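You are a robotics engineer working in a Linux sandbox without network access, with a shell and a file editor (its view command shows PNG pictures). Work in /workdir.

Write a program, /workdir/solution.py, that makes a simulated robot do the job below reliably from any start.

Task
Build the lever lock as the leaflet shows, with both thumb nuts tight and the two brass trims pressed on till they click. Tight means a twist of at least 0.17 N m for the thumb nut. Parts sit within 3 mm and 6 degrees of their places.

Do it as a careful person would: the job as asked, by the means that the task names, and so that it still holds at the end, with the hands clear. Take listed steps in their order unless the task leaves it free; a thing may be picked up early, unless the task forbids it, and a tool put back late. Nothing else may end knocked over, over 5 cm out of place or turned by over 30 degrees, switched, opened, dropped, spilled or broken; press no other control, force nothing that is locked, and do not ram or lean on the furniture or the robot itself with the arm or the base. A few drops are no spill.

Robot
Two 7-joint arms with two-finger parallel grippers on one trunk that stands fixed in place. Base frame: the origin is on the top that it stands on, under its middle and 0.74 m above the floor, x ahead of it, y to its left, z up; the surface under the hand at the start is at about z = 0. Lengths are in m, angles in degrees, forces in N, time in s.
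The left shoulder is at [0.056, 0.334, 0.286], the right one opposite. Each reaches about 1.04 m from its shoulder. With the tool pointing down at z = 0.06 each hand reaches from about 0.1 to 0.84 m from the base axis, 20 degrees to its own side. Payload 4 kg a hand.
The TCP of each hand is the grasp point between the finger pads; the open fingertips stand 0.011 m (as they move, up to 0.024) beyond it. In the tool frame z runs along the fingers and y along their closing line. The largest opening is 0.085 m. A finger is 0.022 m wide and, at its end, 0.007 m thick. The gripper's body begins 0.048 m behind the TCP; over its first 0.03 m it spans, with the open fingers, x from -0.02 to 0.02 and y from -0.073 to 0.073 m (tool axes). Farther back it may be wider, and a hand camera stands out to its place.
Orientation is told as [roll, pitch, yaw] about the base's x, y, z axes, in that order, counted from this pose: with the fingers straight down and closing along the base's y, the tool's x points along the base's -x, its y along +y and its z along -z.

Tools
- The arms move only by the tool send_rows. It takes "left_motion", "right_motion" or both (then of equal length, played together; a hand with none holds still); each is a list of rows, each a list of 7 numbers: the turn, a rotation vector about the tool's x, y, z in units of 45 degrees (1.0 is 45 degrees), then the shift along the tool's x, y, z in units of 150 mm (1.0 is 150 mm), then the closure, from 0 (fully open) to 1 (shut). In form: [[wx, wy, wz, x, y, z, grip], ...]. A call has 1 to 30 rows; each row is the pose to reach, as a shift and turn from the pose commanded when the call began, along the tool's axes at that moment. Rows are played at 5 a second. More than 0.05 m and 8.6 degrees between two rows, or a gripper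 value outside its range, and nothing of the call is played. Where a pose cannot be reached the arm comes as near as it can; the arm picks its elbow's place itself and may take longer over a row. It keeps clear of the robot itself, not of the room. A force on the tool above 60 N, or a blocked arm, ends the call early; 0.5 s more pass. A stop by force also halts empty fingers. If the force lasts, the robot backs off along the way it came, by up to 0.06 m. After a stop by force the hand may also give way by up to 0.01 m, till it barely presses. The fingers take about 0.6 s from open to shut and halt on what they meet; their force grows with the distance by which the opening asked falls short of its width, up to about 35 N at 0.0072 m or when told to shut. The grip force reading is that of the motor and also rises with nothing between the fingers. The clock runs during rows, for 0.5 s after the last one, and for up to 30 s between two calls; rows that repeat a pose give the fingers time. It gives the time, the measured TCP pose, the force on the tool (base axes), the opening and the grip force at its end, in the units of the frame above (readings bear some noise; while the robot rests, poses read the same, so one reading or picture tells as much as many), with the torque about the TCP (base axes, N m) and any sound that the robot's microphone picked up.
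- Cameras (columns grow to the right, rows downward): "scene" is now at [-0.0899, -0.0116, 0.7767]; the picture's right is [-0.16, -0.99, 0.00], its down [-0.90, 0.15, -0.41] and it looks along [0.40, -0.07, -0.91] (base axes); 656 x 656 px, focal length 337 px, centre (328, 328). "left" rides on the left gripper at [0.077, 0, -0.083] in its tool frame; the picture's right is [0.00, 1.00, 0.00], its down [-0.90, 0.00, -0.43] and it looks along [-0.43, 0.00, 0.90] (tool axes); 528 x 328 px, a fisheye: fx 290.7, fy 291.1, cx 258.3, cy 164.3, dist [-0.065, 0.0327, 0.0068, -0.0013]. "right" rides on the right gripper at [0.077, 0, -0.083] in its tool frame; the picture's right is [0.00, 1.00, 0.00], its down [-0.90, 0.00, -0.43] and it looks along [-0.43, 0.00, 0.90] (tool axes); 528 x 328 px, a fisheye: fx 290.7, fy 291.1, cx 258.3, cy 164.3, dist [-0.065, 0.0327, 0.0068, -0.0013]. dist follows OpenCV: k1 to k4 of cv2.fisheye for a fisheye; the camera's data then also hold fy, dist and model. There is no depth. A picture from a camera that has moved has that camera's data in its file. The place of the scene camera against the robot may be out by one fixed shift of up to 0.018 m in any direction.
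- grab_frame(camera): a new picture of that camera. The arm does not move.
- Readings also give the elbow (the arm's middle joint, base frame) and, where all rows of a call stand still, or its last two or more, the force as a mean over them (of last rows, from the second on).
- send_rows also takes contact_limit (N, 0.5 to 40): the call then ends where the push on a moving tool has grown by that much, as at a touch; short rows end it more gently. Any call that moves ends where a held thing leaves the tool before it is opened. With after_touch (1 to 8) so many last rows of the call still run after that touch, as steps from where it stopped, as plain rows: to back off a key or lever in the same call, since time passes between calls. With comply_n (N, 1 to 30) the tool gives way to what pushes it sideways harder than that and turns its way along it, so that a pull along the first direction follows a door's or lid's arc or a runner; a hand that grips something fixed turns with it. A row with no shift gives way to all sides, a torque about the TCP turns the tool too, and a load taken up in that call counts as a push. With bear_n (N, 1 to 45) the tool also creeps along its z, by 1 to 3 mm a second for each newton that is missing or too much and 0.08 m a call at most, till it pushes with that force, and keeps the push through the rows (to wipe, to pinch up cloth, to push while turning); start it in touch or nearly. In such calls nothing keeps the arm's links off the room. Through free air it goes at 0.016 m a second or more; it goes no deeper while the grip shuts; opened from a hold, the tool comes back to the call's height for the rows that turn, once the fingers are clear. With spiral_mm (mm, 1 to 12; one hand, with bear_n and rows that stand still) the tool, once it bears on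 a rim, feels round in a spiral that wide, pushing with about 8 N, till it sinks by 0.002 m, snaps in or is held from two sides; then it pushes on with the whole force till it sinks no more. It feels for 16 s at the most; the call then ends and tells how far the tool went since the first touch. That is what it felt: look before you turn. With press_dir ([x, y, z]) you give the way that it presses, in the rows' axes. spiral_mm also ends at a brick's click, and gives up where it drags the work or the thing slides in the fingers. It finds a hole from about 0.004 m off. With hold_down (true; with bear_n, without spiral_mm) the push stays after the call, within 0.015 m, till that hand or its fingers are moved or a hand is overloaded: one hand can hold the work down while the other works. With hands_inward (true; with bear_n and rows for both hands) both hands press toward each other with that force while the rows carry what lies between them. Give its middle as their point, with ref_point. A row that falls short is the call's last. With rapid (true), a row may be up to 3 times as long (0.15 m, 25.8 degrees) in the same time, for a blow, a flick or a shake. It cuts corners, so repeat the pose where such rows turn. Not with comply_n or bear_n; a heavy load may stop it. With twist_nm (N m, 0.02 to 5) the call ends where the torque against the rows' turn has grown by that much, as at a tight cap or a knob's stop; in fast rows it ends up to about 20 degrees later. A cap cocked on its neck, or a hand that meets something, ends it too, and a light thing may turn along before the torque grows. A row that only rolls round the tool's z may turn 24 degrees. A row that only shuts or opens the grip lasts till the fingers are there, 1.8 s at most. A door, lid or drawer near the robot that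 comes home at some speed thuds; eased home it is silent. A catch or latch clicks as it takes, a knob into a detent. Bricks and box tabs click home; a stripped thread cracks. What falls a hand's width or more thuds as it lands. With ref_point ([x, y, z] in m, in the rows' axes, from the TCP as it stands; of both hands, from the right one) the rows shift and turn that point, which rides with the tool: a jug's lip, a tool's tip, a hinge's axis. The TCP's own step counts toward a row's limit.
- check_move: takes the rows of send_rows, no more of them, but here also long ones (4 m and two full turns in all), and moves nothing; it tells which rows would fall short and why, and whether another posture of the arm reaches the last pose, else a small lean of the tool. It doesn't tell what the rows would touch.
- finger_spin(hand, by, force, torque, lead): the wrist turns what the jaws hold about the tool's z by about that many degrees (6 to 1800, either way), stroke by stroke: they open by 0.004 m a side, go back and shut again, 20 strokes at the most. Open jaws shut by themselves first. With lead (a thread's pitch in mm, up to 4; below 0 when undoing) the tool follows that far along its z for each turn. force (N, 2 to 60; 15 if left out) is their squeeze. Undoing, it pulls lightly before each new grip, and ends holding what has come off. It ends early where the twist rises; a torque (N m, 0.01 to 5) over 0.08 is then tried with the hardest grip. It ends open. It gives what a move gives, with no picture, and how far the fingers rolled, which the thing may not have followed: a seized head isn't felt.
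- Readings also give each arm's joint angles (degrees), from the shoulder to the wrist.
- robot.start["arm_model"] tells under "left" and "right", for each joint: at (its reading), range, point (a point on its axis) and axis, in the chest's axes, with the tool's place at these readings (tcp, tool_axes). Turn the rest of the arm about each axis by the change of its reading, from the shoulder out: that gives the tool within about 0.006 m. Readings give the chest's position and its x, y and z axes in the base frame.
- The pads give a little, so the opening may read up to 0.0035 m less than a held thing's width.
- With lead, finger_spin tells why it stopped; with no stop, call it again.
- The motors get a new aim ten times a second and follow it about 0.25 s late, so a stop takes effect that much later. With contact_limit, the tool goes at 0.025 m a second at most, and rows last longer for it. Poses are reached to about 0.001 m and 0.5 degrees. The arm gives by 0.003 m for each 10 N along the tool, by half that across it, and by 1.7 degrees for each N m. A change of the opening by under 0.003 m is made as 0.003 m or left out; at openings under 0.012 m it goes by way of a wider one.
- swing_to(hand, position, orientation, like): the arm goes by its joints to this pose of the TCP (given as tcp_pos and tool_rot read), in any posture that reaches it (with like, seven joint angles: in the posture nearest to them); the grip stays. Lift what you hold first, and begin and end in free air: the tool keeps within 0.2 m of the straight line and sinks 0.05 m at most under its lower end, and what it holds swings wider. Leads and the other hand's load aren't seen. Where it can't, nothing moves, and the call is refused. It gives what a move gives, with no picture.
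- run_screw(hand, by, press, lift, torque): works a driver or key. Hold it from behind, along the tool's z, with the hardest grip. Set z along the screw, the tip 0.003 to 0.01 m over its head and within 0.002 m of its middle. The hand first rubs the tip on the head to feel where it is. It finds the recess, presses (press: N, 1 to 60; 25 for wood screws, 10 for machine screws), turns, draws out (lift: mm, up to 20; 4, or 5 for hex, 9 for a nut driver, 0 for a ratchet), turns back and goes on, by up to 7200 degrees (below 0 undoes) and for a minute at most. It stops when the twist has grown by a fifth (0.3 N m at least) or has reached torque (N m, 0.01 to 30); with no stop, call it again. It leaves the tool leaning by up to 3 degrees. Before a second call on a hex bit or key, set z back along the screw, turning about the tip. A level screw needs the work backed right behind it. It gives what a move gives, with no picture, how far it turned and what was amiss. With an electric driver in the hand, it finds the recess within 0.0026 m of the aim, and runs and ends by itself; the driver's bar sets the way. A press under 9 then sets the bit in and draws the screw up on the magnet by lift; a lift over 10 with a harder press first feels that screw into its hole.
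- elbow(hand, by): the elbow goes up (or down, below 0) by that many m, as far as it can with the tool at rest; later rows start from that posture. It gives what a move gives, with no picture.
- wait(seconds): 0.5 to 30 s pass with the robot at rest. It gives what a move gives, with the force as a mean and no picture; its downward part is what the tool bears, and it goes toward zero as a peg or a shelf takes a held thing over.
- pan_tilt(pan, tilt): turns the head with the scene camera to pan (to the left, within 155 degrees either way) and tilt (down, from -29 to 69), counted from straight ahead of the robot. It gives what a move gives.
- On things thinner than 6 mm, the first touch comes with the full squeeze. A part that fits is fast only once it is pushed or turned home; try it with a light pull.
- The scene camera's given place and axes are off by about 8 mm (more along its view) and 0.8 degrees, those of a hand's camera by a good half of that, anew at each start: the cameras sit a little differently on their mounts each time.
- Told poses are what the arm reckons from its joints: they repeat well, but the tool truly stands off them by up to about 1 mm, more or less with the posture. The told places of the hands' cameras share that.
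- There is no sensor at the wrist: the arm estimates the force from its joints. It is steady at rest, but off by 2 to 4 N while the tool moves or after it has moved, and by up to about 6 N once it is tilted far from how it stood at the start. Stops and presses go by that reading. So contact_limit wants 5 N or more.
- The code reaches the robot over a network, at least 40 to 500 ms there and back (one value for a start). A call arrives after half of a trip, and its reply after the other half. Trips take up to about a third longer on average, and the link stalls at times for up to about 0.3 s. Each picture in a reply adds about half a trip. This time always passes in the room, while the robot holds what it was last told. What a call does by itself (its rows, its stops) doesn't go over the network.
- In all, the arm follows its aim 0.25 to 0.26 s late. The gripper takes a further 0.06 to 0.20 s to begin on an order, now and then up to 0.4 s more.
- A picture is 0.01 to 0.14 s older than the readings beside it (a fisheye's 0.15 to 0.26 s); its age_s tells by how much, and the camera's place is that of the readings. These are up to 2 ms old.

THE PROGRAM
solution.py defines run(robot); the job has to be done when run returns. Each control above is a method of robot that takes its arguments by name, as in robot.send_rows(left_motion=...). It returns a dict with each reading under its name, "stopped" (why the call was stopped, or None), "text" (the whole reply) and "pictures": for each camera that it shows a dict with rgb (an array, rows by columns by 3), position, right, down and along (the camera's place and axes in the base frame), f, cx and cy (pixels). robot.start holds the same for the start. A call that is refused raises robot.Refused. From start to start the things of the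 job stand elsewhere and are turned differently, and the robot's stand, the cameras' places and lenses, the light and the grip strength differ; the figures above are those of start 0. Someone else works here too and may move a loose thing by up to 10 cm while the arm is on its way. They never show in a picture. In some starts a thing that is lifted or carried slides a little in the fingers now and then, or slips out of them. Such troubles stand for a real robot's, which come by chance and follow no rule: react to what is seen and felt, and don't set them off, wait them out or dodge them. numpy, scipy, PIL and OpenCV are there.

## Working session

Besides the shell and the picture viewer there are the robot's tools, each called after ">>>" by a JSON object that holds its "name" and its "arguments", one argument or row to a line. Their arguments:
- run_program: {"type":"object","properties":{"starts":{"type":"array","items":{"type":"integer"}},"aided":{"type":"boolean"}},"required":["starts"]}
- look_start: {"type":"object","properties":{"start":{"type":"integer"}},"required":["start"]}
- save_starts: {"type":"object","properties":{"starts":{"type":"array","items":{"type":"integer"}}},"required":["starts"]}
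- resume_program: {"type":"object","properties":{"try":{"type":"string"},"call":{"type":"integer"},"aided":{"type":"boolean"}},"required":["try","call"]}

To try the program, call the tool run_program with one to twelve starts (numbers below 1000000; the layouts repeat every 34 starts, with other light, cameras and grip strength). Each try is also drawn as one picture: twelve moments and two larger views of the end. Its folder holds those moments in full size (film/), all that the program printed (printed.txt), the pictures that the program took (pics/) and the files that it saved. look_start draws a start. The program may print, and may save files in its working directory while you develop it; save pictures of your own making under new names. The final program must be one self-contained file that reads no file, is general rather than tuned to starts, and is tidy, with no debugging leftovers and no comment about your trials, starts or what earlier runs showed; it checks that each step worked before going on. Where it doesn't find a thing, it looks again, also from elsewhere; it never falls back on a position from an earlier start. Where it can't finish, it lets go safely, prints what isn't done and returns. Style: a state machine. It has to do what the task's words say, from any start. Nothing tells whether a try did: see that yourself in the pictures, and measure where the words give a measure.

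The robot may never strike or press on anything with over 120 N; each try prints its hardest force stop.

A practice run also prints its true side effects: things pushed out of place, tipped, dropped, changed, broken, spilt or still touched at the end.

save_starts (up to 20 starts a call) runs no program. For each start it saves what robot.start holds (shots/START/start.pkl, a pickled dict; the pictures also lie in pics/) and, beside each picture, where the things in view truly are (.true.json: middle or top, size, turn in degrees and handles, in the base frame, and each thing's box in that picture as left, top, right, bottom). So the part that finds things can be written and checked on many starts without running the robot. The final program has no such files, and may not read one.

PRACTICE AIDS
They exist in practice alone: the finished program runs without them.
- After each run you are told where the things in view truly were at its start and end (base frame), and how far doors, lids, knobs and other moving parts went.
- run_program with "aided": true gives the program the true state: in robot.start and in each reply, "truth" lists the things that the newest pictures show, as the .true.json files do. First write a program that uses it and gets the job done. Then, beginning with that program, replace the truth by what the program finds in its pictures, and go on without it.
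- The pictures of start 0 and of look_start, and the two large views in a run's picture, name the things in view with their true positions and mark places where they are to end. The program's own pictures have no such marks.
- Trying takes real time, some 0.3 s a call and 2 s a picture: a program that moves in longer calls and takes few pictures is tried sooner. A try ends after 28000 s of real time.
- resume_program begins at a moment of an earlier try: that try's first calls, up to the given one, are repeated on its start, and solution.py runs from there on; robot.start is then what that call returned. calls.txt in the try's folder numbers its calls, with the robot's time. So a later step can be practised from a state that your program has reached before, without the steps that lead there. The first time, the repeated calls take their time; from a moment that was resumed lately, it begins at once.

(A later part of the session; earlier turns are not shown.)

```bash
cd /workdir && cp -r src src_v9 && cat build.sh && cat src/80_job.py
```

```text
#!/bin/bash
# build.sh [extra dev file] : concatenates src into solution.py
cat /workdir/src/[1-8]*.py "$@" > /workdir/solution.py
python -c "import ast,sys; ast.parse(open('/workdir/solution.py').read())" && wc -l /workdir/solution.py


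# ----------------------------------------------------------------------------------------------
# The job: a state machine in which each state is a method that gives the next one
# ----------------------------------------------------------------------------------------------

class Job:
    # How far round the place where a part was lost each search goes, and from what height.
    SEARCHES = (130, 190), (200, 160), (np.inf, 240), (90, 130), (np.inf, 170), (np.inf, 200)

    def __init__(self, robot):
        self.cell = Cell(robot)
        self.lookout = Lookout(self.cell)
        self.bench = self.planner = self.plan = self.part = self.lost = self.goal = self.held = None
        self.entry, self.gauged, self.placed, self.pressed = 0.0, 0.0, False, False
        self.tries, self.poked, self.flaws = collections.Counter(), [], []

    def run(self, state):
        while state:
            try:
                state = state()
            except (Trouble, ArithmeticError, LookupError, RuntimeError, ValueError, cv2.error) as trouble:
                print(f"{self.kind.name}: {trouble}")
                state = self.note_slip if isinstance(trouble, Slipped) else self.recover
            except Stuck as reason:
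                print(f"{self.kind.name}: {reason}")
                state = self.pass_over if self.placed else self.give_up

    @property
    def arm(self):
        return self.plan.arm

    @property
    def step(self):
        return STEPS[min(len(self.bench.fitted), len(STEPS) - 1) if self.bench else 0]

    @property
    def kind(self):
        return self.step[0]

    def seat(self, case):
        """The pose in which the next part is let go."""
        return case @ shift(z=self.kind.drop) @ self.step[1]

    def count(self, what, limit):
        self.tries[what] += 1
        if self.tries[what] > limit:
            raise Stuck(f"too many tries to {what}")
        return self.tries[what]

    # Looking round

    def find_case(self):
        turn_of_head = (None, 0, 40, -40)[self.count("find the case", 4) - 1]
        reply = self.cell.reading
        if turn_of_head is not None:
            self.cell.call("pan_tilt", pan=turn_of_head, tilt=60)
            reply = self.cell.call("grab_frame", camera="scene")
        limbs = [arm.limb for arm in self.cell.arms]
        for _, guess in case_guesses(Picture(reply["pictures"]["scene"], "scene"))[:3]:
            self.cell.room = Room(level(guess), limbs)
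            picture, _ = self.lookout.look(apply(level(guess), grid((-90, 0, 90), (-80, 0, 80), 30)), 160, sight=300)
            case, worth = see_case(picture, level(guess), 30)
            note("case", case[:3, 3], yaw_of(case), worth)
            if worth > 0.45:
                self.cell.room = Room(level(case), limbs)
                self.bench = Bench(level(case), self.cell.room)
                self.planner = Planner(self.bench)
                self.bench.observe(picture)
                return self.survey
        return self.find_case

    def scan(self, spots, height, kinds):
        """Looks at the spots until all parts of these kinds have been seen for sure."""
        while len(spots) > 2 and set(kinds) & set(self.bench.missing()):
            try:
                picture, shown = self.lookout.look(spots, height, sight=1.9 * height)
            except NoWay:
                return
            self.bench.observe(picture)
            note("scan", len(spots), shown.sum(), [kind.name for kind in self.bench.missing()])
            if not shown.any():
                return
            spots = spots[~shown]

    def survey(self):
        self.scan(self.bench.spots(), 240, self.bench.wanted)
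        return self.choose

    def seek(self):
        """Looks for the next part round the place where it was lost and all over the bench, in turn."""
        attempt = self.count("find it", len(self.SEARCHES))
        spots, (radius, height) = self.bench.spots(), self.SEARCHES[attempt - 1]
        if attempt > 1:
            self.bench.strayed = self.kind
        if self.lost is not None:
            self.scan(spots[length((spots - self.lost)[:, :2]) < radius], height, [self.kind])
        elif radius == np.inf:
            self.scan(spots, height, [self.kind])
        return self.seek if len(self.bench.of_kind(self.kind)) < self.bench.wanted.count(self.kind) else self.choose

    def lose(self, point):
        self.lost, self.tries["find it"] = point, 0

    def doubt(self, pose):
        """Notes that the part may lie anyhow near this pose."""
        self.bench.replace(self.part, Part(self.kind, pose, Bench.DOUBTFUL + 0.01, strayed=True))
        self.bench.strayed = self.kind
        self.lose(apply(pose, self.kind.middle))
        return self.choose

    def miss(self, pictures):
        """Forgets the part, which is not where it was thought to be, and looks for it elsewhere in these pictures."""
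        self.bench.refute(self.part)
        for picture in pictures:
            self.bench.observe(picture)
        return self.seek

    def examine(self):
        """Looks from two sides at a part that has strayed, to learn how it lies."""
        self.count("make out how it lies", 36)
        part, (kind, place), pictures = self.part, self.step, []
        spots = np.r_[part.points[::len(part.points) // 24 + 1], part.middle + grid((-25, 0, 25), (-25, 0, 25), 5)]
        with contextlib.suppress(NoWay):
            for _ in range(2):
                eyes = [picture.eye for picture in pictures]
                pictures.append(self.lookout.look(spots, 130, eyes, 290, self.bench.things(part))[0])
        if not pictures:
            return self.miss(pictures)
        near = length((part.middle - apply(self.bench.case @ place, kind.middle))[:2]) < 30
        if kind not in FELT and near and self.settle(self.bench.sits(pictures, kind, place)):
            return self.accept
        found = self.bench.identify(pictures, part)
        note("examined", found.worth, found.middle, found.middle - part.middle, kind.tilt(found.pose), self.astray(found))
        for picture in pictures: show(picture, [(kind.shape, found.pose)])
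        if found.worth < (0.54 if kind is FOLLOWER else 0.45):
            return self.miss(pictures)
        found.worth, found.views = max(found.worth, Bench.SURE + 0.01), pictures
        self.bench.replace(part, found)
        self.part, self.lost = found, found.middle
        if kind not in FELT and np.all(self.astray(found) < (2.2, 4.5)) and self.settle(place):
            return self.accept
        self.placed &= np.all(self.astray(found) < (6, 15))
        self.bench.observe(pictures[-1], found)
        return self.choose

    def astray(self, part):
        """By what distance and angle the part is off its place in the lock."""
        place, middle = self.bench.case @ self.step[1], shift(*part.kind.middle)
        return min((apart(part.pose @ twin @ middle, place @ middle) for twin in part.kind.twins), key=lambda off: off[1])

    # Taking a part

    def choose(self):
        if len(self.bench.fitted) == len(STEPS):
            return self.finish
        parts = self.bench.of_kind(self.kind)
        parts = [part for part in parts if part.strayed][:1] or parts
        if not parts:
            return self.seek
        self.part = parts[0]
        if self.part.strayed and not self.part.views:
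            return self.examine
        willing = [arm for arm in self.cell.arms if self.tries[arm.side] <= self.tries[self.cell.other(arm).side] + 1]
        goal = self.seat(self.bench.case)
        plan = self.planner.plan(willing, parts, goal) or (len(willing) < 2 and self.planner.plan(self.cell.arms, parts, goal))
        if not plan:
            self.count("find a way to take it", 3)
            return self.doubt(self.part.pose)
        self.plan, self.part = plan, plan.part
        note("plan", self.kind.name, self.arm.side, plan.cost, plan.final, 180 - tilt_of(plan.take.tool), 180 - tilt_of(plan.put.tool), plan.take.cost, plan.put.cost, plan.width, self.kind.tilt(plan.put.pose))
        return self.approach

    def hover(self, tool, distance, least):
        """The pose this far back from the given one, raised till the fingers can open, and how far they can: `least` or more."""
        pose = backed(tool, distance)
        headroom = Relief(pose[:3, 3], self.bench.things()).headroom(apply(pose, hand_points(WIDE, 50, 15)), 6)
        pose = shift(z=max(0, 6 - headroom)) @ pose
        clear = (opening for opening in (WIDE, 65, 45) if self.cell.room.clearance(apply(pose, hand_points(opening))) > 5)
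        return pose, max(least, next(clear, least))

    def approach(self):
        """Goes over the part and looks whether it still lies as it did."""
        self.count("get at it", 28)
        arm, part, take = self.arm, self.part, self.plan.take
        hover, opening = self.hover(take.tool, 45, take.opening)
        if opening < arm.asked_opening:
            arm.open(opening)
        self.cell.travel(arm, [raised(hover), hover, take.tool])
        arm.move(hover, opening, step=25, rest=1)
        picture, known = arm.look(), len(part.views) > 1 or part.strayed
        if self.bench.share_shown(picture, part) < 0.35:
            note("hidden", self.bench.share_shown(picture, part))
            return self.grasp if part.views else self.doubt(part.pose)
        now = self.bench.confirm(picture, part) if known else self.bench.measure(picture, part)
        note("close look", now.worth, (inverse(part.pose) @ now.pose)[:3, 3], rotation_vector(inverse(part.pose) @ now.pose), len(part.views))
        if part.strayed: show(picture, [(part.kind.shape, now.pose)])
        if now.worth < 0.27:
            self.lose(part.middle)
            return self.miss([picture])
        if known:
            self.plan = self.plan._replace(take=take._replace(tool=now.pose @ inverse(part.pose) @ take.tool))
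            part.pose = now.pose
            return self.grasp
        if now.worth < 0.46:
            return self.doubt(now.pose)
        part.pose, part.worth, part.eye, part.views = now.pose, max(now.worth, Bench.SURE + 0.01), now.eye, now.views
        self.bench.observe(picture, part)
        again = self.planner.stand(self.plan, part.pose)
        if again and again.cost < take.cost + 1 and np.all(apart(again.tool, take.tool) < (15, 25)):
            self.plan = self.plan._replace(take=again)
            return self.grasp
        state = self.choose()
        if state == self.approach and self.part is part and self.arm is arm:
            if np.all(apart(self.plan.take.tool, take.tool) < (15, 25)):
                return self.grasp
        return state

    def grasp(self):
        arm, take, width = self.arm, self.plan.take, self.plan.width
        arm.move(self.hover(take.tool, 30, take.opening)[0], take.opening, step=15, rest=2)
        fingers = apply(take.tool, hand_points(take.opening))
        depth = -Relief(take.tool[:3, 3], self.bench.things()).headroom(fingers, 12)
        arm.move(backed(take.tool, min(max(depth, 0) + 8, length((arm.aim - take.tool)[:3, 3]))), step=6)
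        arm.feel(take.tool, step=2)
        off = (inverse(arm.tool) @ take.tool)[:3, 3]
        note("down", off, take.opening, arm.opening)
        blocked = arm.tool[2, 3] - take.tool[2, 3] > 2.5 or length(off) > 4
        if blocked or not arm.close_on(width):
            note("closed", arm.opening, width)
            if arm.opening < 2:
                self.bench.refute(self.part)
            arm.open(take.opening)
            self.doubt(self.part.pose)
            raise Trouble("the fingers met something beside it" if blocked else "the fingers did not close on it")
        note("closed", arm.opening, width, arm.read("ft_force"))
        self.plan = self.plan._replace(held=shift(off[0], 0, off[2]) @ self.plan.held)
        arm.load, arm.gripped, self.placed = load_of(self.kind, self.plan.held), arm.opening, False
        closed = arm.aim
        if self.kind in FELT and self.plan.final and self.astray(self.part)[0] < 9:
            if self.kind is KEY:
                return self.release
            if arm.move(shift(z=10) @ closed, step=2, contact_limit=12):
                arm.move(closed)
                self.goal = level(closed @ self.plan.held, self.seat(self.bench.case)[2, 3])
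                return self.screw
        arm.move(shift(z=20) @ closed, step=5)
        return self.gauge if self.kind is KNOB and self.plan.final else self.carry

    def gauge(self):
        """Measures how the knob's square spindle is turned, over the bench against several backgrounds."""
        arm, held, base = self.arm, self.plan.held, shift(z=20) @ self.plan.take.tool
        points, things = np.r_[apply(held, KNOB.shape.points), hand_points(self.plan.width)], self.bench.things(self.part)
        base = shift(z=max(0, 10 - Relief(base[:3, 3], things).headroom(apply(base, points), 45))) @ base
        if length((base - arm.aim)[:2, 3]) > 10:
            self.cell.bring(arm, [base], points, things)
        self.tries["gauge"] += 1
        self.gauged, pictures = arm.opening, []
        for z, yaw in (0, 0), (15, 0), (15, 30), (15, -30), (40, -60), (40, 0), (40, 60):
            tool = about(base, yaw) @ shift(z=z) @ base
            if not yaw or self.cell.passes(arm, tool):
                arm.move(tool, step=15)
                if self.rolled():
                    return self.gauge
                pictures.append(arm.look())
        heads = [inverse(picture.tool) @ fit([picture], KNOB_HEAD, picture.tool @ held, [1, 1, 1, 0.5, 0.5, 0]) for picture in pictures]
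        held = held @ turn(z=see_spindle(pictures, np.median(heads, 0)))
        note("gauge", yaw_of(inverse(self.plan.held) @ held), np.array([see_spindle(pictures[k::2], np.median(heads, 0)) for k in (0, 1)]))
        self.plan = self.plan._replace(held=held)
        put = self.planner.stand(self.plan, self.seat(self.bench.case), seat=True)
        if not put:
            return self.set_down
        self.plan = self.plan._replace(put=put)
        return self.carry

    def rolled(self):
        """Whether the knob's faceted head has rolled between the pads since it was gauged, as their opening tells."""
        return self.kind is KNOB and abs(self.arm.opening - self.gauged) > 0.25 and self.tries["gauge"] < 5

    # Putting it in its place

    def carry(self):
        arm, put = self.arm, self.plan.put
        points = np.r_[apply(put.pose, self.kind.shape.points), apply(put.tool, hand_points(self.plan.width))]
        self.entry = max(4, -Relief(put.pose[:3, 3], self.bench.things(self.part)).headroom(points, 3))
        self.goal, self.held = put.pose, self.plan.held
        above = shift(z=self.entry + 6) @ put.pose @ inverse(self.plan.held)
        turns = strokes(put.pose, put.tool) if self.plan.final and self.kind is NUT else []
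        self.cell.bring(arm, [above, put.tool, *turns], apply(inverse(put.tool), points), self.bench.things(self.part))
        arm.move(above, step=6)
        self.tries["insert"] = 0
        return self.align if self.plan.final else self.insert

    def align(self):
        """Measures the case and the held part in one picture, so that the camera's own errors cancel."""
        if self.rolled():
            return self.gauge
        arm, plan = self.arm, self.plan
        picture = arm.look()
        held = see_held(picture, self.kind, self.held, 0.05 if self.tries["insert"] else 0.25)
        case, borne_out = see_case(picture, self.bench.case, 0, [(self.kind.shape, arm.tool @ held)], self.bench.assembly())
        grip = shift(z=tip_depth(arm.opening) - 5); change = inverse(grip) @ held @ inverse(self.held) @ grip
        note("align", borne_out, (inverse(self.bench.case) @ case)[:3, 3], "held", change[:3, 3], rotation_vector(change))
        show(picture, [(self.bench.assembly(), case), (self.kind.shape, arm.tool @ held)])
        if borne_out < 0.25 or np.any(apart(case, self.bench.case) > (4, 2)):
            case = self.bench.case
        self.plan = plan._replace(held=held)
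        if np.any(apart(inverse(held), inverse(self.held)) > (2.5, 4)):
            self.held = held
            self.count("follow its slides", 8)
            put = self.planner.stand(self.plan, self.seat(self.bench.case), seat=True)
            note("slid", put and put.cost)
            if not put:
                return self.set_down
            self.plan = self.plan._replace(put=put)
            arm.load = load_of(self.kind, held)
            if np.any(apart(put.tool, plan.put.tool) > (15, 20)):
                return self.carry
        twin = inverse(self.seat(self.bench.case)) @ self.plan.put.pose
        self.goal = level(self.seat(case), self.seat(case)[2, 3]) @ twin
        return self.insert

    def insert(self):
        """Lowers the part by feel. Where it does not go in, it is measured anew, and then tried a little to each side."""
        arm, failures = self.arm, self.tries["insert"]
        aside = ((0, 0), (0, 0), (1.2, 0), (-1.2, 0), (0, 1), (0, -1), (2.4, 0), (-2.4, 0), (3.6, 0), (-3.6, 0))
        self.goal = shift(*apply(turn(z=yaw_of(arm.aim @ DOWN)), [*aside[failures], 0])) @ self.goal
        target = self.goal @ inverse(self.plan.held)
        berth = self.kind.berth * self.plan.final * self.bench.case[:3, 0]
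        above = shift(*berth + (self.entry + 2) * UP) @ target
        arm.move(above, step=4)
        self.cell.sounds.discard("snap")
        if not berth.any() or arm.feel(shift(z=2) @ target):
            arm.feel(shift(z=-2) @ target)
        note("insert", (inverse(self.bench.case) @ arm.tool - inverse(self.bench.case) @ target)[:3, 3], arm.read("ft_force"))
        if not self.plan.final:
            return self.release
        gap = arm.tool[2, 3] - target[2, 3]
        if gap > self.kind.slack:
            self.tries["insert"] += 1
            arm.move(shift(z=4) @ above, step=4)
            if self.tries["insert"] == (4 if self.kind is COVER else len(aside)):
                raise Trouble("it does not go into its place")
            if arm.opening > arm.gripped + 0.3 and self.kind is not KNOB:
                raise Trouble("it has tipped between the pads")
            return self.gauge if self.kind is KNOB and self.tries["insert"] == 4 and self.tries["gauge"] < 3 else self.align
        if self.kind is NUT and gap < 3:
            arm.move(shift(z=4) @ above, step=4)
            self.plan = self.plan._replace(held=self.plan.held @ NUT.turned(x=180))
            raise Trouble("it slides down its stud, so it is upside down")
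        return {NUT: self.screw, KNOB: self.centre}.get(self.kind, self.release)

    def screw(self):
        """Runs the nut down in strokes round its stud, until the fingers slip on it under a firm twist."""
        arm, seated = self.arm, self.goal @ inverse(self.plan.held)
        height, half = arm.tool[2, 3] - seated[2, 3], STROKE / 2

        def sweep(start, end, z):
            return [about(self.goal, yaw) @ shift(z=z) @ seated for yaw in np.linspace(start, end, 13)]

        arm.play(sweep(0, -half, height - 1.5))
        arm.load, arm.gripped = NO_LOAD, None
        idle, firm = [0.0], 0
        while firm < 3 and height > -3:
            back, onward = sweep(-half, half, max(height, 0)), sweep(half, -half, max(height, 0) - 0.3)
            arm.play([arm.aim, *back, back[-1], *onward], [self.plan.put.opening] * 14 + [0] * 14)
            if not arm.holds(self.plan.width):
                break
            height -= STROKE / 360 * PITCH
            firm += arm.twist - np.median(idle) > TIGHT and height < 3
            idle += [arm.twist] * bool(height > 3)
            note("~stroke", height, arm.twist, yaw_of(arm.tool @ inverse(arm.aim)), arm.read("wrist_torque")[2], arm.read("ft_force"), arm.opening)
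        if firm < 3:
            arm.open(self.plan.put.opening)
            self.doubt(shift(z=max(height, 0)) @ self.goal)
            raise Trouble("it did not run down tight")
        note("tight", height)
        return self.release

    def centre(self):
        """Turns the knob gently to the end of its play and from there to the middle, setting the follower straight on the way."""
        arm, seated, twists = self.arm, self.arm.aim, []
        hand, around = hand_points(self.plan.width), Relief(self.goal[:3, 3], self.bench.things(self.part))

        def turned(share):
            return about(self.goal, share * KNOB_PLAY) @ seated

        def free(tool):
            return self.cell.passes(arm, tool) and around.headroom(apply(tool, hand)) > 0

        way = next((way for way in (1, -1) if all(free(turned(way * share)) for share in (-1, 1, 2))), None)
        note("centre", way)
        if way is None:
            return self.release
        for share in np.linspace(0, 2, 19):
            arm.play([turned(way * share)] * 2)
            twists.append(way * arm.twist)
            note("~centre", way * share * KNOB_PLAY, arm.twist, arm.opening)
            if len(twists) > 3 and np.median(twists[:-2]) - max(twists[-2:]) > 0.2:
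                break
        end = yaw_of(arm.tool @ inverse(seated)) / KNOB_PLAY
        note("centred", (end - way) * KNOB_PLAY)
        for back in 1.5, 1:
            arm.move(turned(end - way * back), rest=1)
        return self.release

    def release(self):
        arm, part, put = self.arm, self.part, self.plan.put
        arm.play([arm.tool if self.kind.drop else arm.aim])
        arm.open(put.opening)
        self.placed, self.pressed = self.plan.final, self.kind in TRIMS and "snap" in self.cell.sounds
        part.pose, part.eye, part.views = put.pose, put.pose[:3, 3] + 300 * UP, []
        if not self.plan.final and self.kind.tilt(put.pose) > 12:
            self.planner.tumbled.append(-put.pose[2, :3])
            arm.move(shift(*15 * way_out(arm.aim)[:2]) @ arm.aim, step=3)
        hover, opening = self.hover(arm.aim, 45, put.opening)
        arm.move(backed(arm.aim, 15), step=4)
        arm.move(hover, step=12)
        if self.plan.final:
            part.pose = shift(z=-self.kind.drop) @ put.pose
            arm.open(opening)
            return self.inspect
        self.count("take it anew", 14)
        return self.doubt(put.pose) if part.strayed else self.choose

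    def inspect(self):
        """Looks whether the part sits in its place. A nut that came tight, a trim that clicked and a key that went down do."""
        kind, place = self.step
        if self.settle(place if kind in FELT or self.pressed else self.bench.sits([self.arm.look()], kind, place)):
            return self.accept
        self.count("get it to sit right", 4)
        return self.doubt(self.part.pose)

    def settle(self, place):
        """Notes where in the case the part sits; tells whether it does."""
        self.goal = place
        return place is not None

    def accept(self):
        self.part.pose = self.bench.case @ self.goal
        return self.press if self.kind in TRIMS and not self.pressed else self.note_done

    def press(self):
        """Pushes the trim with the fingertips, harder and harder, until it clicks."""
        pokes = self.planner.pokes([self.arm, self.cell.other(self.arm)], Part(self.kind, shift(z=-0.5) @ self.bench.case @ self.goal))
        arm, tool = next((poke for poke in pokes if all(apart(poke[1], old)[1] > 55 for old in self.poked[-3:])), pokes[0])
        above = shift(z=12) @ tool
        self.cell.travel(arm, [raised(above), tool])
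        arm.move(above, POKE, step=15, rest=1)
        arm.feel(shift(z=-4) @ tool)
        self.cell.sounds.discard("snap")
        self.poked.append(tool)
        touch = arm.aim
        while "snap" not in self.cell.sounds and length(arm.read("ft_force")) < 53 and touch[2, 3] - arm.aim[2, 3] < 32:
            note("~push", touch[2, 3] - arm.aim[2, 3], arm.read("ft_force"), (arm.tool - tool)[:3, 3], arm.opening)
            if arm.move(shift(z=-3 if length(arm.read("ft_force")) < 44 else -1.2) @ arm.aim, step=1, rest=1):
                break
        note("press", self.cell.sounds, arm.read("ft_force"), (arm.tool - tool)[:3, 3], 180 - tilt_of(tool))
        arm.move(above, step=5)
        arm.rise()
        if "snap" not in self.cell.sounds:
            if len(self.poked) < 8:
                return self.press
            self.flaws.append(f"the {self.kind.name} did not click")
        return self.note_done

    def note_done(self):
        self.bench.fitted.append((self.kind, self.goal))
        self.bench.replace(self.part)
        self.bench.strayed, self.lost, self.placed, self.pressed = None, None, False, False
        self.bench.add([])
        for notes in self.tries, self.poked, self.planner.failed, self.planner.tumbled:
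            notes.clear()
        return self.choose

    # Troubles, and the end

    def note_slip(self):
        pose = self.arm.tool @ self.plan.held
        fall = Relief(pose[:3, 3], self.bench.things(self.part)).headroom(apply(pose, self.kind.shape.points))
        self.doubt(shift(z=-max(fall, 0)) @ pose)
        self.count("hold it", 8)
        self.back_off()
        return self.choose

    def back_off(self):
        self.arm.move(backed(self.arm.tool, 20), step=5)
        self.arm.rise()

    def recover(self):
        self.count("get over troubles", 10)
        if self.plan is None:
            return self.choose if self.bench else self.find_case
        self.tries[self.arm.side] += 1
        self.planner.failed.append((self.plan.put if self.arm.gripped else self.plan.take).tool)
        if self.arm.gripped:
            return self.set_down
        self.back_off()
        if self.tries["get over troubles"] > 1:
            self.cell.stand_back(self.bench.case[:3, 3] + 200 * UP)
        return self.choose

    def set_down(self):
        plan = self.planner.way_down(self.plan)
        if not plan:
            raise Stuck("there is no place to set it down")
        self.plan, self.part.strayed = plan, True
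        return self.carry

    def pass_over(self):
        """Goes on after a part that was felt to go down into its place, and that no picture shows to be off it."""
        self.flaws.append(f"the {self.kind.name} may not sit right")
        self.goal = self.step[1]
        return self.note_done

    def give_up(self):
        for arm in self.cell.arms:
            with contextlib.suppress(Trouble):
                if arm.gripped:
                    arm.feel(shift(z=-arm.aim[2, 3]) @ arm.aim, step=3)
                    arm.open(arm.opening + 6)
            with contextlib.suppress(Trouble):
                arm.rise()
        left = STEPS[len(self.bench.fitted):] if self.bench else STEPS
        print("Not done:", ", ".join(kind.name for kind, _ in left))

    def finish(self):
        for arm in self.cell.arms:
            arm.rise()
        if "pop" in self.cell.sounds:
            self.flaws.append("a trim was heard to come off")
        print("Not done: " + ", ".join(self.flaws) if self.flaws else "The lock is built.")


def run(robot):
    job = Job(robot)
    job.run(job.find_case)
```

```bash
cd /workdir && cat src/25_parts.py && cat dev/r_dev.py
```

```text
# ----------------------------------------------------------------------------------------------
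# The kit's parts, each in axes of its own with z up as it sits in the lock
# ----------------------------------------------------------------------------------------------

UPRIGHT, OVER = [np.eye(4)], [turn(x=180)]
ON_SIDE, ON_END = [turn(x=90), turn(x=-90)], [turn(y=90), turn(y=-90)]

# A point that the pads must cover, how far past it they may reach, their closing direction (None for along z)
# and the part's width there.
Grip = collections.namedtuple("Grip", "point depth yaw width cost", defaults=[0.0])


class Kind:
    """A kind of part.

    `twins` are the turns that leave the part looking the same. `rests` are its attitudes on the bench, the usual
    one first; after a fall it may lie on any of its `sides`, and may then be taken by the `rescue` grips too.
    `drop` is how far over its seat it is let go, where the fingers cannot follow it down; if it meets something
    more than `slack` above that, it has not gone in. It comes down on a slant from `berth` along the case's x,
    to pass what stands close by its seat."""

    def __init__(self, name, colour, shape, grips=(), rescue=(), turns=1, flip=None,
                 rests=UPRIGHT, sides=OVER + ON_SIDE + ON_END, drop=0.0, slack=1.5, berth=0.0):
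        self.name, self.colour, self.shape, self.grips, self.rescue = name, colour, shape, grips, rescue
        self.turns, self.drop, self.slack, self.berth = turns, drop, slack, berth
        self.middle = (shape.points.min(0) + shape.points.max(0)) / 2
        self.radius = float(length(shape.points - self.middle).max())
        self.twins = [turn(z=360 / turns * k) for k in range(turns)]
        if flip:
            self.twins += [self.turned(*flip) @ twin for twin in self.twins]
        self.rests, self.sides = [self.resting(attitude) for attitude in rests], []
        for side in (*rests, *sides):
            if all((old @ twin)[2, :3] @ side[2, :3] < 0.9 for old in self.sides for twin in self.twins):
                self.sides.append(side)

    def turned(self, x=0.0, y=0.0, z=0.0):
        """The turn by this rotation vector round the part's middle."""
        return shift(*self.middle) @ turn(x, y, z) @ shift(*-self.middle)

    def resting(self, attitude):
        """The pose in this attitude with the middle over the origin and the lowest point at z = 0."""
        x, y, _ = apply(attitude, self.middle)
        return shift(-x, -y, -apply(attitude, self.shape.points)[:, 2].min()) @ attitude

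    def tilt(self, pose):
        """How far the part in this pose leans from upright."""
        return min(tilt_of(pose @ twin) for twin in self.twins)


def lever(name, notch, gate):
    outline = np.r_[[(-50.9, 12.9), (-50.9, -12.9), (-25, -12.9), (-19, notch), (-9, notch), (-3.5, -12.9), (0, -12.9)],
                    arc(0, 0, 12, -70, 70), [(0, 12.9)]]
    window = [(-40, -4.3), (-32, -4.3), (-32, gate - 2), (-25, gate - 2), (-25, -4.3), (-17, -4.3),
              (-17, 4.3), (-25, 4.3), (-25, gate + 2), (-32, gate + 2), (-32, 4.3), (-40, 4.3)]
    shape = Shape(prism(outline, 0, LEVER), disc(0, 0, 3.95, 0, LEVER, hole=True), prism(window, 0, LEVER, hole=True))
    edges = (-48, 90, 26, 1), (-36, 90, 26, 0.5), (-26, 90, 26, 0.3), (-1, 90, 26, 1), (-19.5, 0, 63, 2)
    rescue = [*(Grip((x, 0, z), 7, *edge) for x, *edge in edges for z in (0, LEVER)),
              *(Grip((x, y, 2), 8, None, LEVER, 1) for x, y in ((-46, 0), (7, 0), (-30, 8), (-30, -8), (-8, 8), (-8, -6)))]
    return Kind(f"{name} lever", name, shape, [Grip((-36, 0, LEVER), 7, 90, 26)], rescue,
                sides=OVER + ON_SIDE, drop=2.5, slack=1.2)


LEVER = 4.0
ROUND = 24
LEVERS = [lever("red", -11.2, 1.4), lever("blue", -8.1, -2.05), lever("yellow", -10.1, 0.4),
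          lever("green", -11.8, 2.25), lever("purple", -8.8, -0.75)]
SPRING = Kind(
    "spring", "coil", Shape(disc(0, 0, 6.4, -16, 16), pose=shift(z=6.4) @ turn(y=90)),
    [Grip((x, 0, 6.4), 5.6, 90, 12.8, abs(x) / 8) for x in (0, 2, -2, 10, -10)] + [Grip((0, 0, 6.4), 5.4, 0, 32, 3)],
    turns=2, sides=ON_END, drop=3, slack=2.5, berth=-5)
LATCH = Kind(
    "latch bolt", "brass",
    Shape(prism([(-63.4, 9.9), (-51.1, -9.9), (-30.4, -9.9), (-30.4, 9.9)], 0, 17.9),
          block(-30.4, 53.9, -3.9, 3.9, 0, 15.8), block(53.9, 61.9, -17.7, 9.8, 0, 15.8)),
    [Grip((x, 0, 15.8), 13.8, 90, 8, abs(x + 4) / 20) for x in (-6, 8, 22)] + [Grip((-40, 0, 17.9), 15, 90, 19.8, 4)],
    [Grip((x, 0, 8), 7, yaw, width, abs(x + 4) / 20) for x in (-16, -4, 12, 28, 40) for yaw, width in ((90, 8), (None, 15.8))],
    sides=OVER + ON_SIDE, slack=2.6)
SNIB = Kind(
    "snib", "orange",
    Shape(block(-16.8, -2.7, -8.9, 8.9, 0, 20), block(-2.7, 2.7, -5, 5, 0, 20), block(2.7, 11.1, -10.8, 10.8, 0, 20)),
    [Grip((-2.85, 0, 20), 16, 0, 28), Grip((6, 0, 20), 16, 90, 21.6, 3)],
    [Grip((-2.85, 0, 10), 7, 0, 28), Grip((6, 0, 10), 7, 90, 21.6), Grip((-11, 0, 10), 5, 90, 17.8, 1),
     Grip((-2.85, 0, 10), 7, None, 20)], flip=(180, 0, 0), slack=6)
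FOLLOWER = Kind(
    "follower", "black",
    Shape(disc(0, 0, 10.9, 0, 22), block(-4.5, 4.5, -4.5, 4.5, 0, 22, hole=True),
          prism(apply(turn(z=114), np.c_[rectangle(10.3, 31, -3.45, 3.45), np.zeros(4)])[:, :2], 6.4, 16.2)),
    [Grip((0, 0, 22), 16, yaw, 21.8, abs(yaw - 24) / 40) for yaw in (24, 4, 44, -16, 64)],
    [*(Grip((0, 0, 11), 7, yaw, 21.8) for yaw in (24, -16, 64)), Grip((0, 0, 11), 7, None, 22, 1),
     *(Grip((0, 0, z), 4, yaw, 21.8, 1) for z in (1.5, 20.5) for yaw in (92, 114, 136))])
DEAD_BOLT = Kind(
    "dead bolt", "steel",
    Shape(block(-87, -54, -13.9, 13.9, 0, 17.6), block(-54, 12.2, -12, 12, 0, 3.8), disc(0, 0, 3.85, 0, 3.8, hole=True),
          block(-37.9, -33.2, -2.8, 2.8, 3.8, 24.8)),
    [Grip((x, 0, 17.6), 14.6, 90, 28, cost) for x, cost in ((-56, 0), (-70, 1), (-85, 2))]
    + [Grip((-35.5, 0, 24.8), 12, yaw, 5, 4) for yaw in (0, 90)],
    [Grip((x, 0, 9), 7, yaw, width) for x in (-62, -78) for yaw, width in ((90, 28), (None, 17.6))],
    sides=OVER + ON_SIDE, slack=6)
SLEEVE = Kind(
    "sleeve", "white", Shape(*ring(0, 0, 3.5, 7.15, 0, 24.7)),
    [Grip((0, 0, 24.7), 16.7, 90, 14.3), Grip((0, 0, 16), 5, 90, 14.3, 1.5)], [Grip((0, 0, 12.3), 5, None, 24.7, 2)],
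    turns=ROUND, flip=(180, 0, 0), rests=UPRIGHT + ON_END[:1], drop=10, slack=4)
BARREL = Kind(
    "key barrel", "brass",
    Shape(prism(np.r_[arc(0, 0, 8.9, -75.4, 255.4), arc(0, 0, 4, 235.8, -55.8)], 0, 22)),
    [Grip((0, 0, 22), 16, yaw, 17.8, abs(yaw) / 40) for yaw in (0, 20, -20, 40, -40)],
    [*(Grip((0, 0, 14), 6, yaw, 17.8) for yaw in range(0, 180, 20)), Grip((0, 0, 11), 6, None, 22, 2)], flip=(0, 180, 0))
HANDLE = block(-36, 5.2, 5.2, 19, PLATE, 16.5)
COVER = Kind(
    "clear plate", None,
    Shape(block(-79.4, 79.4, -59.4, 59.4, 0, PLATE), block(-76.4, 76.4, -56.4, 56.4, PLATE - 0.01, PLATE, hole=True),
          HANDLE, *ring(*SPINDLE, 17.4, 19.7, PLATE, 4.5),
          prism(arc(-22, -38.1, 14.5, radius_y=19.55), PLATE, 4.5),
          prism(arc(-22, -38.1, 12.55, radius_y=17.6), PLATE, 4.5, hole=True),
          disc(*SPINDLE, 6.85, PLATE - 0.01, PLATE, hole=True),
          *(disc(x, y, 3.46, PLATE - 0.01, PLATE, hole=True) for x, y in STUDS), spacing=2, opaque=Shape(HANDLE)),
    [Grip((-6, 12.1, 16.5), 11.5, 90, 13.8), Grip((-15.4, 12.1, 16.5), 11.5, 0, 41.2, 2)], sides=(), slack=3.5)
NUT = Kind(
    "thumb nut", "brass", Shape(disc(0, 0, 7, 0, 3), disc(0, 0, 11.6, 3, 13), disc(0, 0, 3.2, 0, 13, hole=True)),
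    [Grip((0, 0, 13), 10.5, 90, 23.4)], [Grip((0, 0, 8), 6, 90, 23.4), Grip((0, 0, 6.5), 6, None, 13, 1)],
    turns=ROUND, slack=9)
ROUND_TRIM = Kind(
    "round trim", "brass", Shape(*ring(0, 0, 6.8, 16.4, 0, 7.7)),
    [Grip((0, 0, 7.7), 6.7, 90, 33)], [Grip((0, 0, 3.8), 5, 90, 33), Grip((10, 0, 3.8), 6, None, 7.7, 1)],
    turns=ROUND, sides=ON_SIDE, slack=5.5)
OVAL_TRIM = Kind(
    "oval trim", "brass",
    Shape(prism(arc(0, -4.05, 12, radius_y=17), 0, 7.7), prism(keyhole(4.45, 2.8, 13.9), 0, 7.7, hole=True)),
    [Grip((0, -4.05, 7.7), 6.7, 0, 24), Grip((0, -4.05, 7.7), 6.7, 90, 34, 3)],
    [Grip((0, -4.05, 3.8), 5, yaw, width, 1) for yaw, width in ((0, 24), (90, 34), (None, 7.7))], sides=ON_END, slack=5.5)
KEY = Kind(
    "key", None,
    Shape(prism(arc(0, 59.1, 15.8, radius_y=12.7), -2.4, 2.4), prism(arc(0, 61.7, 8, radius_y=5.7), -2.4, 2.4, hole=True),
          rod(3.4, 0, 46.6), prism([(-3.4, 4.6), (-3.4, 18.6), (-12.3, 18.6), (-12.3, 14.5), (-10.3, 14), (-10.3, 12),
                                    (-13.3, 11.5), (-13.3, 9), (-11.5, 8.5), (-11.5, 4.6)], -1.6, 1.6),
          pose=turn(z=90) @ turn(x=90)),
    [Grip((0, 0, 54), 6, 0, 4.8), *(Grip((x, 0, 59.1), 5, 90, 31.6, 3 + abs(x) / 2) for x in (0, 2.4, -2.4))],
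    [Grip((x, 0, z), 5.6, 90, 6.8, (34 - z) / 10) for x in (3.4, -3.4) for z in (31, 34)]
    + [Grip((x, 0, 11), 3.8, 90, 16.7, 2) for x in (1.6, -1.6)],
    rests=ON_END, sides=(), slack=4)
KNOB_SPINDLE = Shape(block(-3.5, 3.5, -3.5, 3.5, 0, 34.6), spacing=0.6)
KNOB_HEAD = Shape(lathe(0, 0, [(10, 34.6), (10, 37.5), (6.3, 39), (6.3, 46.8), (13.5, 49.8), (17.2, 53.8), (18.1, 58.8),
                               (17, 63.8), (14, 66.8), (9, 68)]))
KNOB = Kind(
    "knob", "white", Shape(*KNOB_SPINDLE.solids, *KNOB_HEAD.solids),
    [Grip((0, 0, 58.8), 8.8, yaw, 36, abs(yaw - 45) / 60) for yaw in range(0, 90, 15)] + [Grip((0, 0, 22), 5, 90, 7, 2)],
    turns=4, rests=[np.eye(4), turn(y=76), turn(y=180)], sides=(), slack=4)

TRIMS = [OVAL_TRIM, ROUND_TRIM]
FELT = [NUT, KEY]
# Turned over in this way, a lever differs only by its notch and gate, and the follower by its square hole.
TURNED_OVER = {**{kind: kind.turned(x=180) for kind in LEVERS}, FOLLOWER: shift(z=22) @ turn(z=2 * 114) @ turn(x=180)}
PITCH = 1.0
TIGHT = 0.2
KNOB_PLAY = 13

BOARD = 8.0
LEVER_BOARD = Kind(
    "lever board", None,
    Shape(block(-137, 137, -50, 50, 0, BOARD),
          *(block(x - 28, x + 28, y - 8, y + 8, BOARD, 16) for x, y in ((-94, -28), (0, -28), (94, -28), (-94, 28), (0, 28))),
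          *(disc(x, y, 1.8, BOARD, 14) for x in (82, 106) for y in (20, 36)), spacing=4))
KEY_BOARD = Kind(
    "key board", None,
    Shape(block(-30, 91, -83, 28, 0, BOARD), block(-14, 14, -17.5, 14.5, BOARD, 33),
          block(47, 75, -14, 14, BOARD, 33), block(57, 65, -4, 4, BOARD, 33, hole=True),
          disc(0, -61, 2.8, BOARD, 18), disc(61, -61, 2.8, BOARD, 18), spacing=2.5))
BOARDS = [LEVER_BOARD, KEY_BOARD]
KEY_STAND = shift(0, 1, BOARD)


# ----------------------------------------------------------------------------------------------
# The leaflet: the parts in their order, with their places in the case's axes
# ----------------------------------------------------------------------------------------------

LID = RIM + PLATE
STEPS = [
    (SPRING, planar(50.3, 35, FLOOR)),
    (LATCH, planar(-32, 35, FLOOR)),
    (SNIB, planar(78, -32, FLOOR)),
    (FOLLOWER, planar(*SPINDLE, FLOOR)),
    (DEAD_BOLT, planar(*PIVOT, FLOOR)),
    *((kind, planar(*PIVOT, FLOOR + 3.8 + LEVER * layer)) for layer, kind in enumerate(LEVERS)),
    *((SLEEVE, planar(*stud, FLOOR)) for stud in STUDS),
    (BARREL, planar(*KEYHOLE, FLOOR)),
    (COVER, planar(0, 0, RIM)),
    *((NUT, planar(*stud, LID)) for stud in STUDS),
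    (OVAL_TRIM, planar(*KEYHOLE, LID)),
    (ROUND_TRIM, planar(*SPINDLE, LID)),
    (KEY, planar(*KEYHOLE, FLOOR)),
    (KNOB, planar(*SPINDLE, FLOOR + 3)),
]


# ---- development harness ----
import pickle, glob, os, json, traceback
np.set_printoptions(precision=2,suppress=True,linewidth=200)
_G=dict(n=0,calls=0,pic=0,job=None,state='')
_KINDS={K.name:K for K in [s[0] for s in STEPS]+BOARDS}
def _fmt(a):
    if isinstance(a,(float,np.floating)): return '%.2f'%a
    if isinstance(a,np.ndarray): return '['+' '.join('%.2f'%x for x in a.ravel())+']'
    return str(a)
def note(*a):
    with open('log.txt','a') as f: f.write('%d %.0fs '%(_G['calls'],_G.get('t',0))+' '.join(map(_fmt,a))+'\n')
def show(pic,items,s=3):
    im=cv2.resize(np.ascontiguousarray(pic.rgb[:,:,::-1]),None,fx=s,fy=s,interpolation=cv2.INTER_CUBIC)
    for k,(sh,T) in enumerate(items):
        idx,_=pic.visible(sh,T,[o for o in items if o[0] is not sh])
        for q in pic.project(apply(T,sh.points[idx]))*s+(s-1)/2:
            cv2.circle(im,tuple(np.round(q*16).astype(int)),9,[(0,255,0),(255,0,255),(0,0,255),(255,255,0)][k%4],-1,cv2.LINE_AA,4)
    cv2.imwrite('o%03d_%s.jpg'%(_G['pic'],_G['state']),cv2.rotate(im,cv2.ROTATE_180),[1,88])
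class _P(pickle.Pickler):
    def persistent_id(self,o):
        if isinstance(o,Kind): return ('K',o.name)
        if o is _G['robot']: return ('R',)
        if isinstance(o,type) and globals().get(o.__name__) is o and o.__module__==Job.__module__: return ('T',o.__name__)
        if isinstance(o,Shape):
            for k,v in globals().items():
                if v is o: return ('T',k)
            for k,v in _KINDS.items():
                if v.shape is o: return ('S',k)
    def reducer_override(self,o):
        if isinstance(o,Picture):
            d={k:v for k,v in vars(o).items() if k in('camera','tool','opening','fingers','rgb','focal','centre','fisheye','told','pose','balls')}
            d['tints']={}
            return object.__new__,(Picture,),d
        return NotImplemented
class _U(pickle.Unpickler):
    def persistent_load(self,p):
        return _KINDS[p[1]] if p[0]=='K' else _G['robot'] if p[0]=='R' else _KINDS[p[1]].shape if p[0]=='S' else globals()[p[1]]
Picture.image=functools.cached_property(lambda s:s.rgb.astype(np.float32)); Picture.image.__set_name__(Picture,'image')
def _dump(o,f):
    with open(f,'wb') as h: _P(h).dump(o)
def _load(f):
    with open(f,'rb') as h: return _U(h).load()
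_call=Cell.call
def _logged(self,name,**k):
    try: r=_call(self,name,**k)
    except NoWay as e: note('REFUSED',name,e,{a:np.round(b,3).tolist() if a!='hand' else b for a,b in k.items() if 'motion' not in a}); raise
    finally: _G['calls']+=1
    _G['t']=r.get('time_s',_G.get('t',0)); _G['last']=r
    extra=[l for l in r.get('text','').split('\n') if not l.startswith(('left','right','time_s','chest','head pan','taken','stopped','strokes','fingers rolled'))]
    if r.get('stopped') and 'as much as was asked' not in r['stopped'] or extra: note('!!',name,r.get('stopped'),extra)
    with open('text.txt','a') as f: f.write('#%d %s %s\n%s\n'%(_G['calls'],name,{a:b for a,b in k.items() if 'motion' not in a},r.get('text','')))
    return r
Cell.call=_logged
_play=Arm.play
def _played(self,poses,*a,**k):
    r=_play(self,poses,*a,**k)
    with open('aims.txt','a') as f: f.write(json.dumps([_G['calls'],self.side,bool(r),poses[-1].tolist(),self.tool.tolist(),self.joints.tolist(),self.read('ft_force').tolist()])+'\n')
    return r
Arm.play=_played
_look=Arm.look
def _saved(self):
    p=_look(self); _G['pic']+=1; _dump(p,'p%03d_%s.pkl'%(_G['pic'],_G['state'])); return p
Arm.look=_saved
def _key(r): return '%.4f_%.4f_%.1f'%(sum(r['left_tcp_pos']),sum(r['right_tcp_pos']),r['time_s'])
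def _hook(job,state):
    _G['state']=state.__name__; _G['job']=job
    if _G.get('last') and job.bench:
        keep=job.cell.reading; job.cell.reading={k:v for k,v in keep.items() if k not in('pictures','truth')}
        os.makedirs('st',exist_ok=True); f='st/%s.pkl'%_key(keep)
        if not os.path.exists(f): _dump((job,state.__name__,_G['calls'],_G['pic']),f)
        job.cell.reading=keep
    note('>>',state.__name__,len(job.bench.fitted) if job.bench else '')
def _wrap(name):
    f=getattr(Job,name)
    @functools.wraps(f)
    def g(self,*a):
        if _G.get('depth'): return f(self,*a)
        _hook(self,g); t0=time.process_time(); _G['depth']=1
        try:
            if STOP(self,name): return None
            return f(self,*a)
        except (Trouble,Stuck) as e: note('TROUBLE',name,e); raise
        except Exception: note('EXCEPTION',traceback.format_exc()); raise
        finally:
            _G['depth']=0
            if time.process_time()-t0>8: note('cpu',time.process_time()-t0)
    setattr(Job,name,g)
def STOP(job,name): return False
_run=run
def run(robot):
    _G['robot']=robot
    for n in STATES: _wrap(n)
    try:
        if robot.start['time_s']>0.5:
            num=lambda k:np.array(list(map(float,k.split('_'))))*(100,100,1)
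            f=min(sorted(glob.glob('/workdir/runs/*_%s/st/*.pkl'%os.getcwd().split('_')[-1]),reverse=True),key=lambda f:round(length(num(os.path.basename(f)[:-4])-num(_key(robot.start))),1))
            note('key',_key(robot.start))
            job,name,_G['calls'],_G['pic']=_load(f); job.cell.reading=robot.start; note('resumed',f)
            job.run(RESUME(job,name))
        else: _run(robot)
    except Exception: note(traceback.format_exc()); print(traceback.format_exc()[-600:])
def RESUME(job,name): return getattr(job,name)
STATES='find_case survey seek examine accept note_slip pass_over choose approach grasp gauge carry align insert screw centre press release inspect note_done recover set_down give_up finish'.split()
```

```bash
cd /workdir && export OMP_NUM_THREADS=1 && (timeout 560 python dev/t_find.py a > /tmp/fa.txt 2>&1 & timeout 560 python dev/t_find.py b > /tmp/fb.txt 2>&1; wait); tail -n 25 /tmp/fa.txt | cut -c1-220; tail -n 25 /tmp/fb.txt | cut -c1-220
```

```text
0: 12s [10, 6, 2, 0, 0, 0, 0, 0, 0] [('yellow lever', 0.55)] BAD yellow lever 18mm 177deg w0.55
4: 17s [11, 5, 2, 1, 1, 0, 0, 0, 0] [] BAD key barrel 0mm 25deg w0.81
35: 12s [11, 10, 4, 0, 0, 0, 0, 0] [] BAD spring 4mm 153deg w0.66
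39: 12s [10, 8, 5, 0, 0, 0, 0, 0, 0] [] BAD spring 3mm 13deg w0.69
41: 17s [11, 6, 3, 1, 1, 1, 1, 1] [('spring', 0.54)]
43: 21s [13, 9, 5, 3, 2, 2, 1, 1, 0] [] BAD spring 2mm 13deg w0.67
45: 16s [8, 6, 1, 1, 1, 1, 1, 1] [('yellow lever', 0.56), ('spring', 0.53)] BAD spring 492mm 76deg w0.53
47: 22s [14, 6, 2, 2, 2, 1, 1, 1, 1] [('spring', 0.53)] BAD spring 3mm 150deg w0.53 BAD sleeve 11mm 1deg w0.80
49: 15s [9, 6, 1, 0, 0, 0, 0, 0, 0] []
51: 19s [14, 6, 5, 1, 1, 1, 0] [('spring', 0.58)]
53: 20s [11, 6, 5, 2, 1, 1, 0, 0, 0] [] BAD key barrel 1mm 15deg w0.69
55: 16s [11, 7, 5, 2, 1, 1, 0, 0] [] BAD key barrel 1mm 32deg w0.80
57: 19s [13, 9, 4, 1] [] MISSING oval trim
59: 14s [8, 3, 3, 2, 2, 0, 0, 0] [] BAD key barrel 0mm 22deg w0.80
61: 19s [11, 6, 3, 1, 1, 1, 1, 1] [('spring', 0.31)] BAD spring 471mm 17deg w0.31
63: 15s [12, 6, 3, 0, 0, 0, 0, 0] [('spring', 0.56)]
65: 16s [14, 8, 4, 0, 0, 0, 0, 0] []
2: 23s [12, 10, 4, 4, 1, 0, 0] []
33: 17s [13, 11, 5, 1, 1, 0, 0, 0] [('green lever', 0.56)]
37: 23s [9, 4, 2, 0, 0, 0, 0] [] BAD key barrel 0mm 116deg w0.67
40: 27s [13, 10, 5, 2, 1, 0, 0, 0] [('lever board', 0.58)] BAD key barrel 1mm 25deg w0.79
42: 24s [9, 2, 2, 2, 2, 1, 1, 1] [('spring', 0.47)] BAD key barrel 1mm 71deg w0.71
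44: 19s [13, 10, 3, 1, 0, 0, 0, 0] []
46: 21s [12, 8, 4, 2, 2, 0, 0, 0, 0] [] BAD spring 2mm 14deg w0.64
48: 19s [11, 5, 3, 1, 1, 0, 0, 0, 0] [] BAD key barrel 0mm 22deg w0.70
50: 16s [11, 4, 1, 1, 1, 0, 0, 0] [] BAD key barrel 1mm 46deg w0.87
52: 17s [13, 8, 5, 1, 1, 1, 1, 1] [('spring', 0.42)] BAD spring 4mm 120deg w0.42 BAD key barrel 1mm 105deg w0.77
54: 20s [13, 8, 3, 2, 2, 1, 1, 1] [('spring', 0.4)] BAD spring 174mm 104deg w0.40
56: 21s [13, 11, 3, 3, 1, 1, 1, 0] []
58: 18s [14, 8, 3, 1, 0, 0, 0, 0, 0] [] BAD spring 1mm 150deg w0.70
60: 14s [14, 7, 2, 0, 0, 0, 0] [('spring', 0.57)] BAD key barrel 1mm 25deg w0.74
62: 15s [12, 7, 2, 1, 0, 0, 0, 0] [] BAD key barrel 2mm 18deg w0.66
64: 23s [14, 9, 2, 1, 1, 2, 2, 2] [('sleeve', 0.58), ('key', 0.31)] MISSING lever board BAD red lever 19mm 2deg w0.69 BAD blue lever 17mm 0deg w0.78 BAD yellow lever 10mm 0deg w0.77 BAD green lever 10mm 1deg w0.58 BAD pu
66: 18s [11, 9, 5, 3, 1, 1, 1, 1] [('spring', 0.46)] BAD spring 3mm 19deg w0.46 BAD key barrel 0mm 88deg w0.75
```

```bash
cd /workdir && python dev/final.py /tmp/final_test.py && ./build.sh dev/r_dev.py
```

```text
undefined: set()
unused: []
unread attrs: []
2818 lines; longest 145 over 130: 12 over 120: 76
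2952 /workdir/solution.py
```

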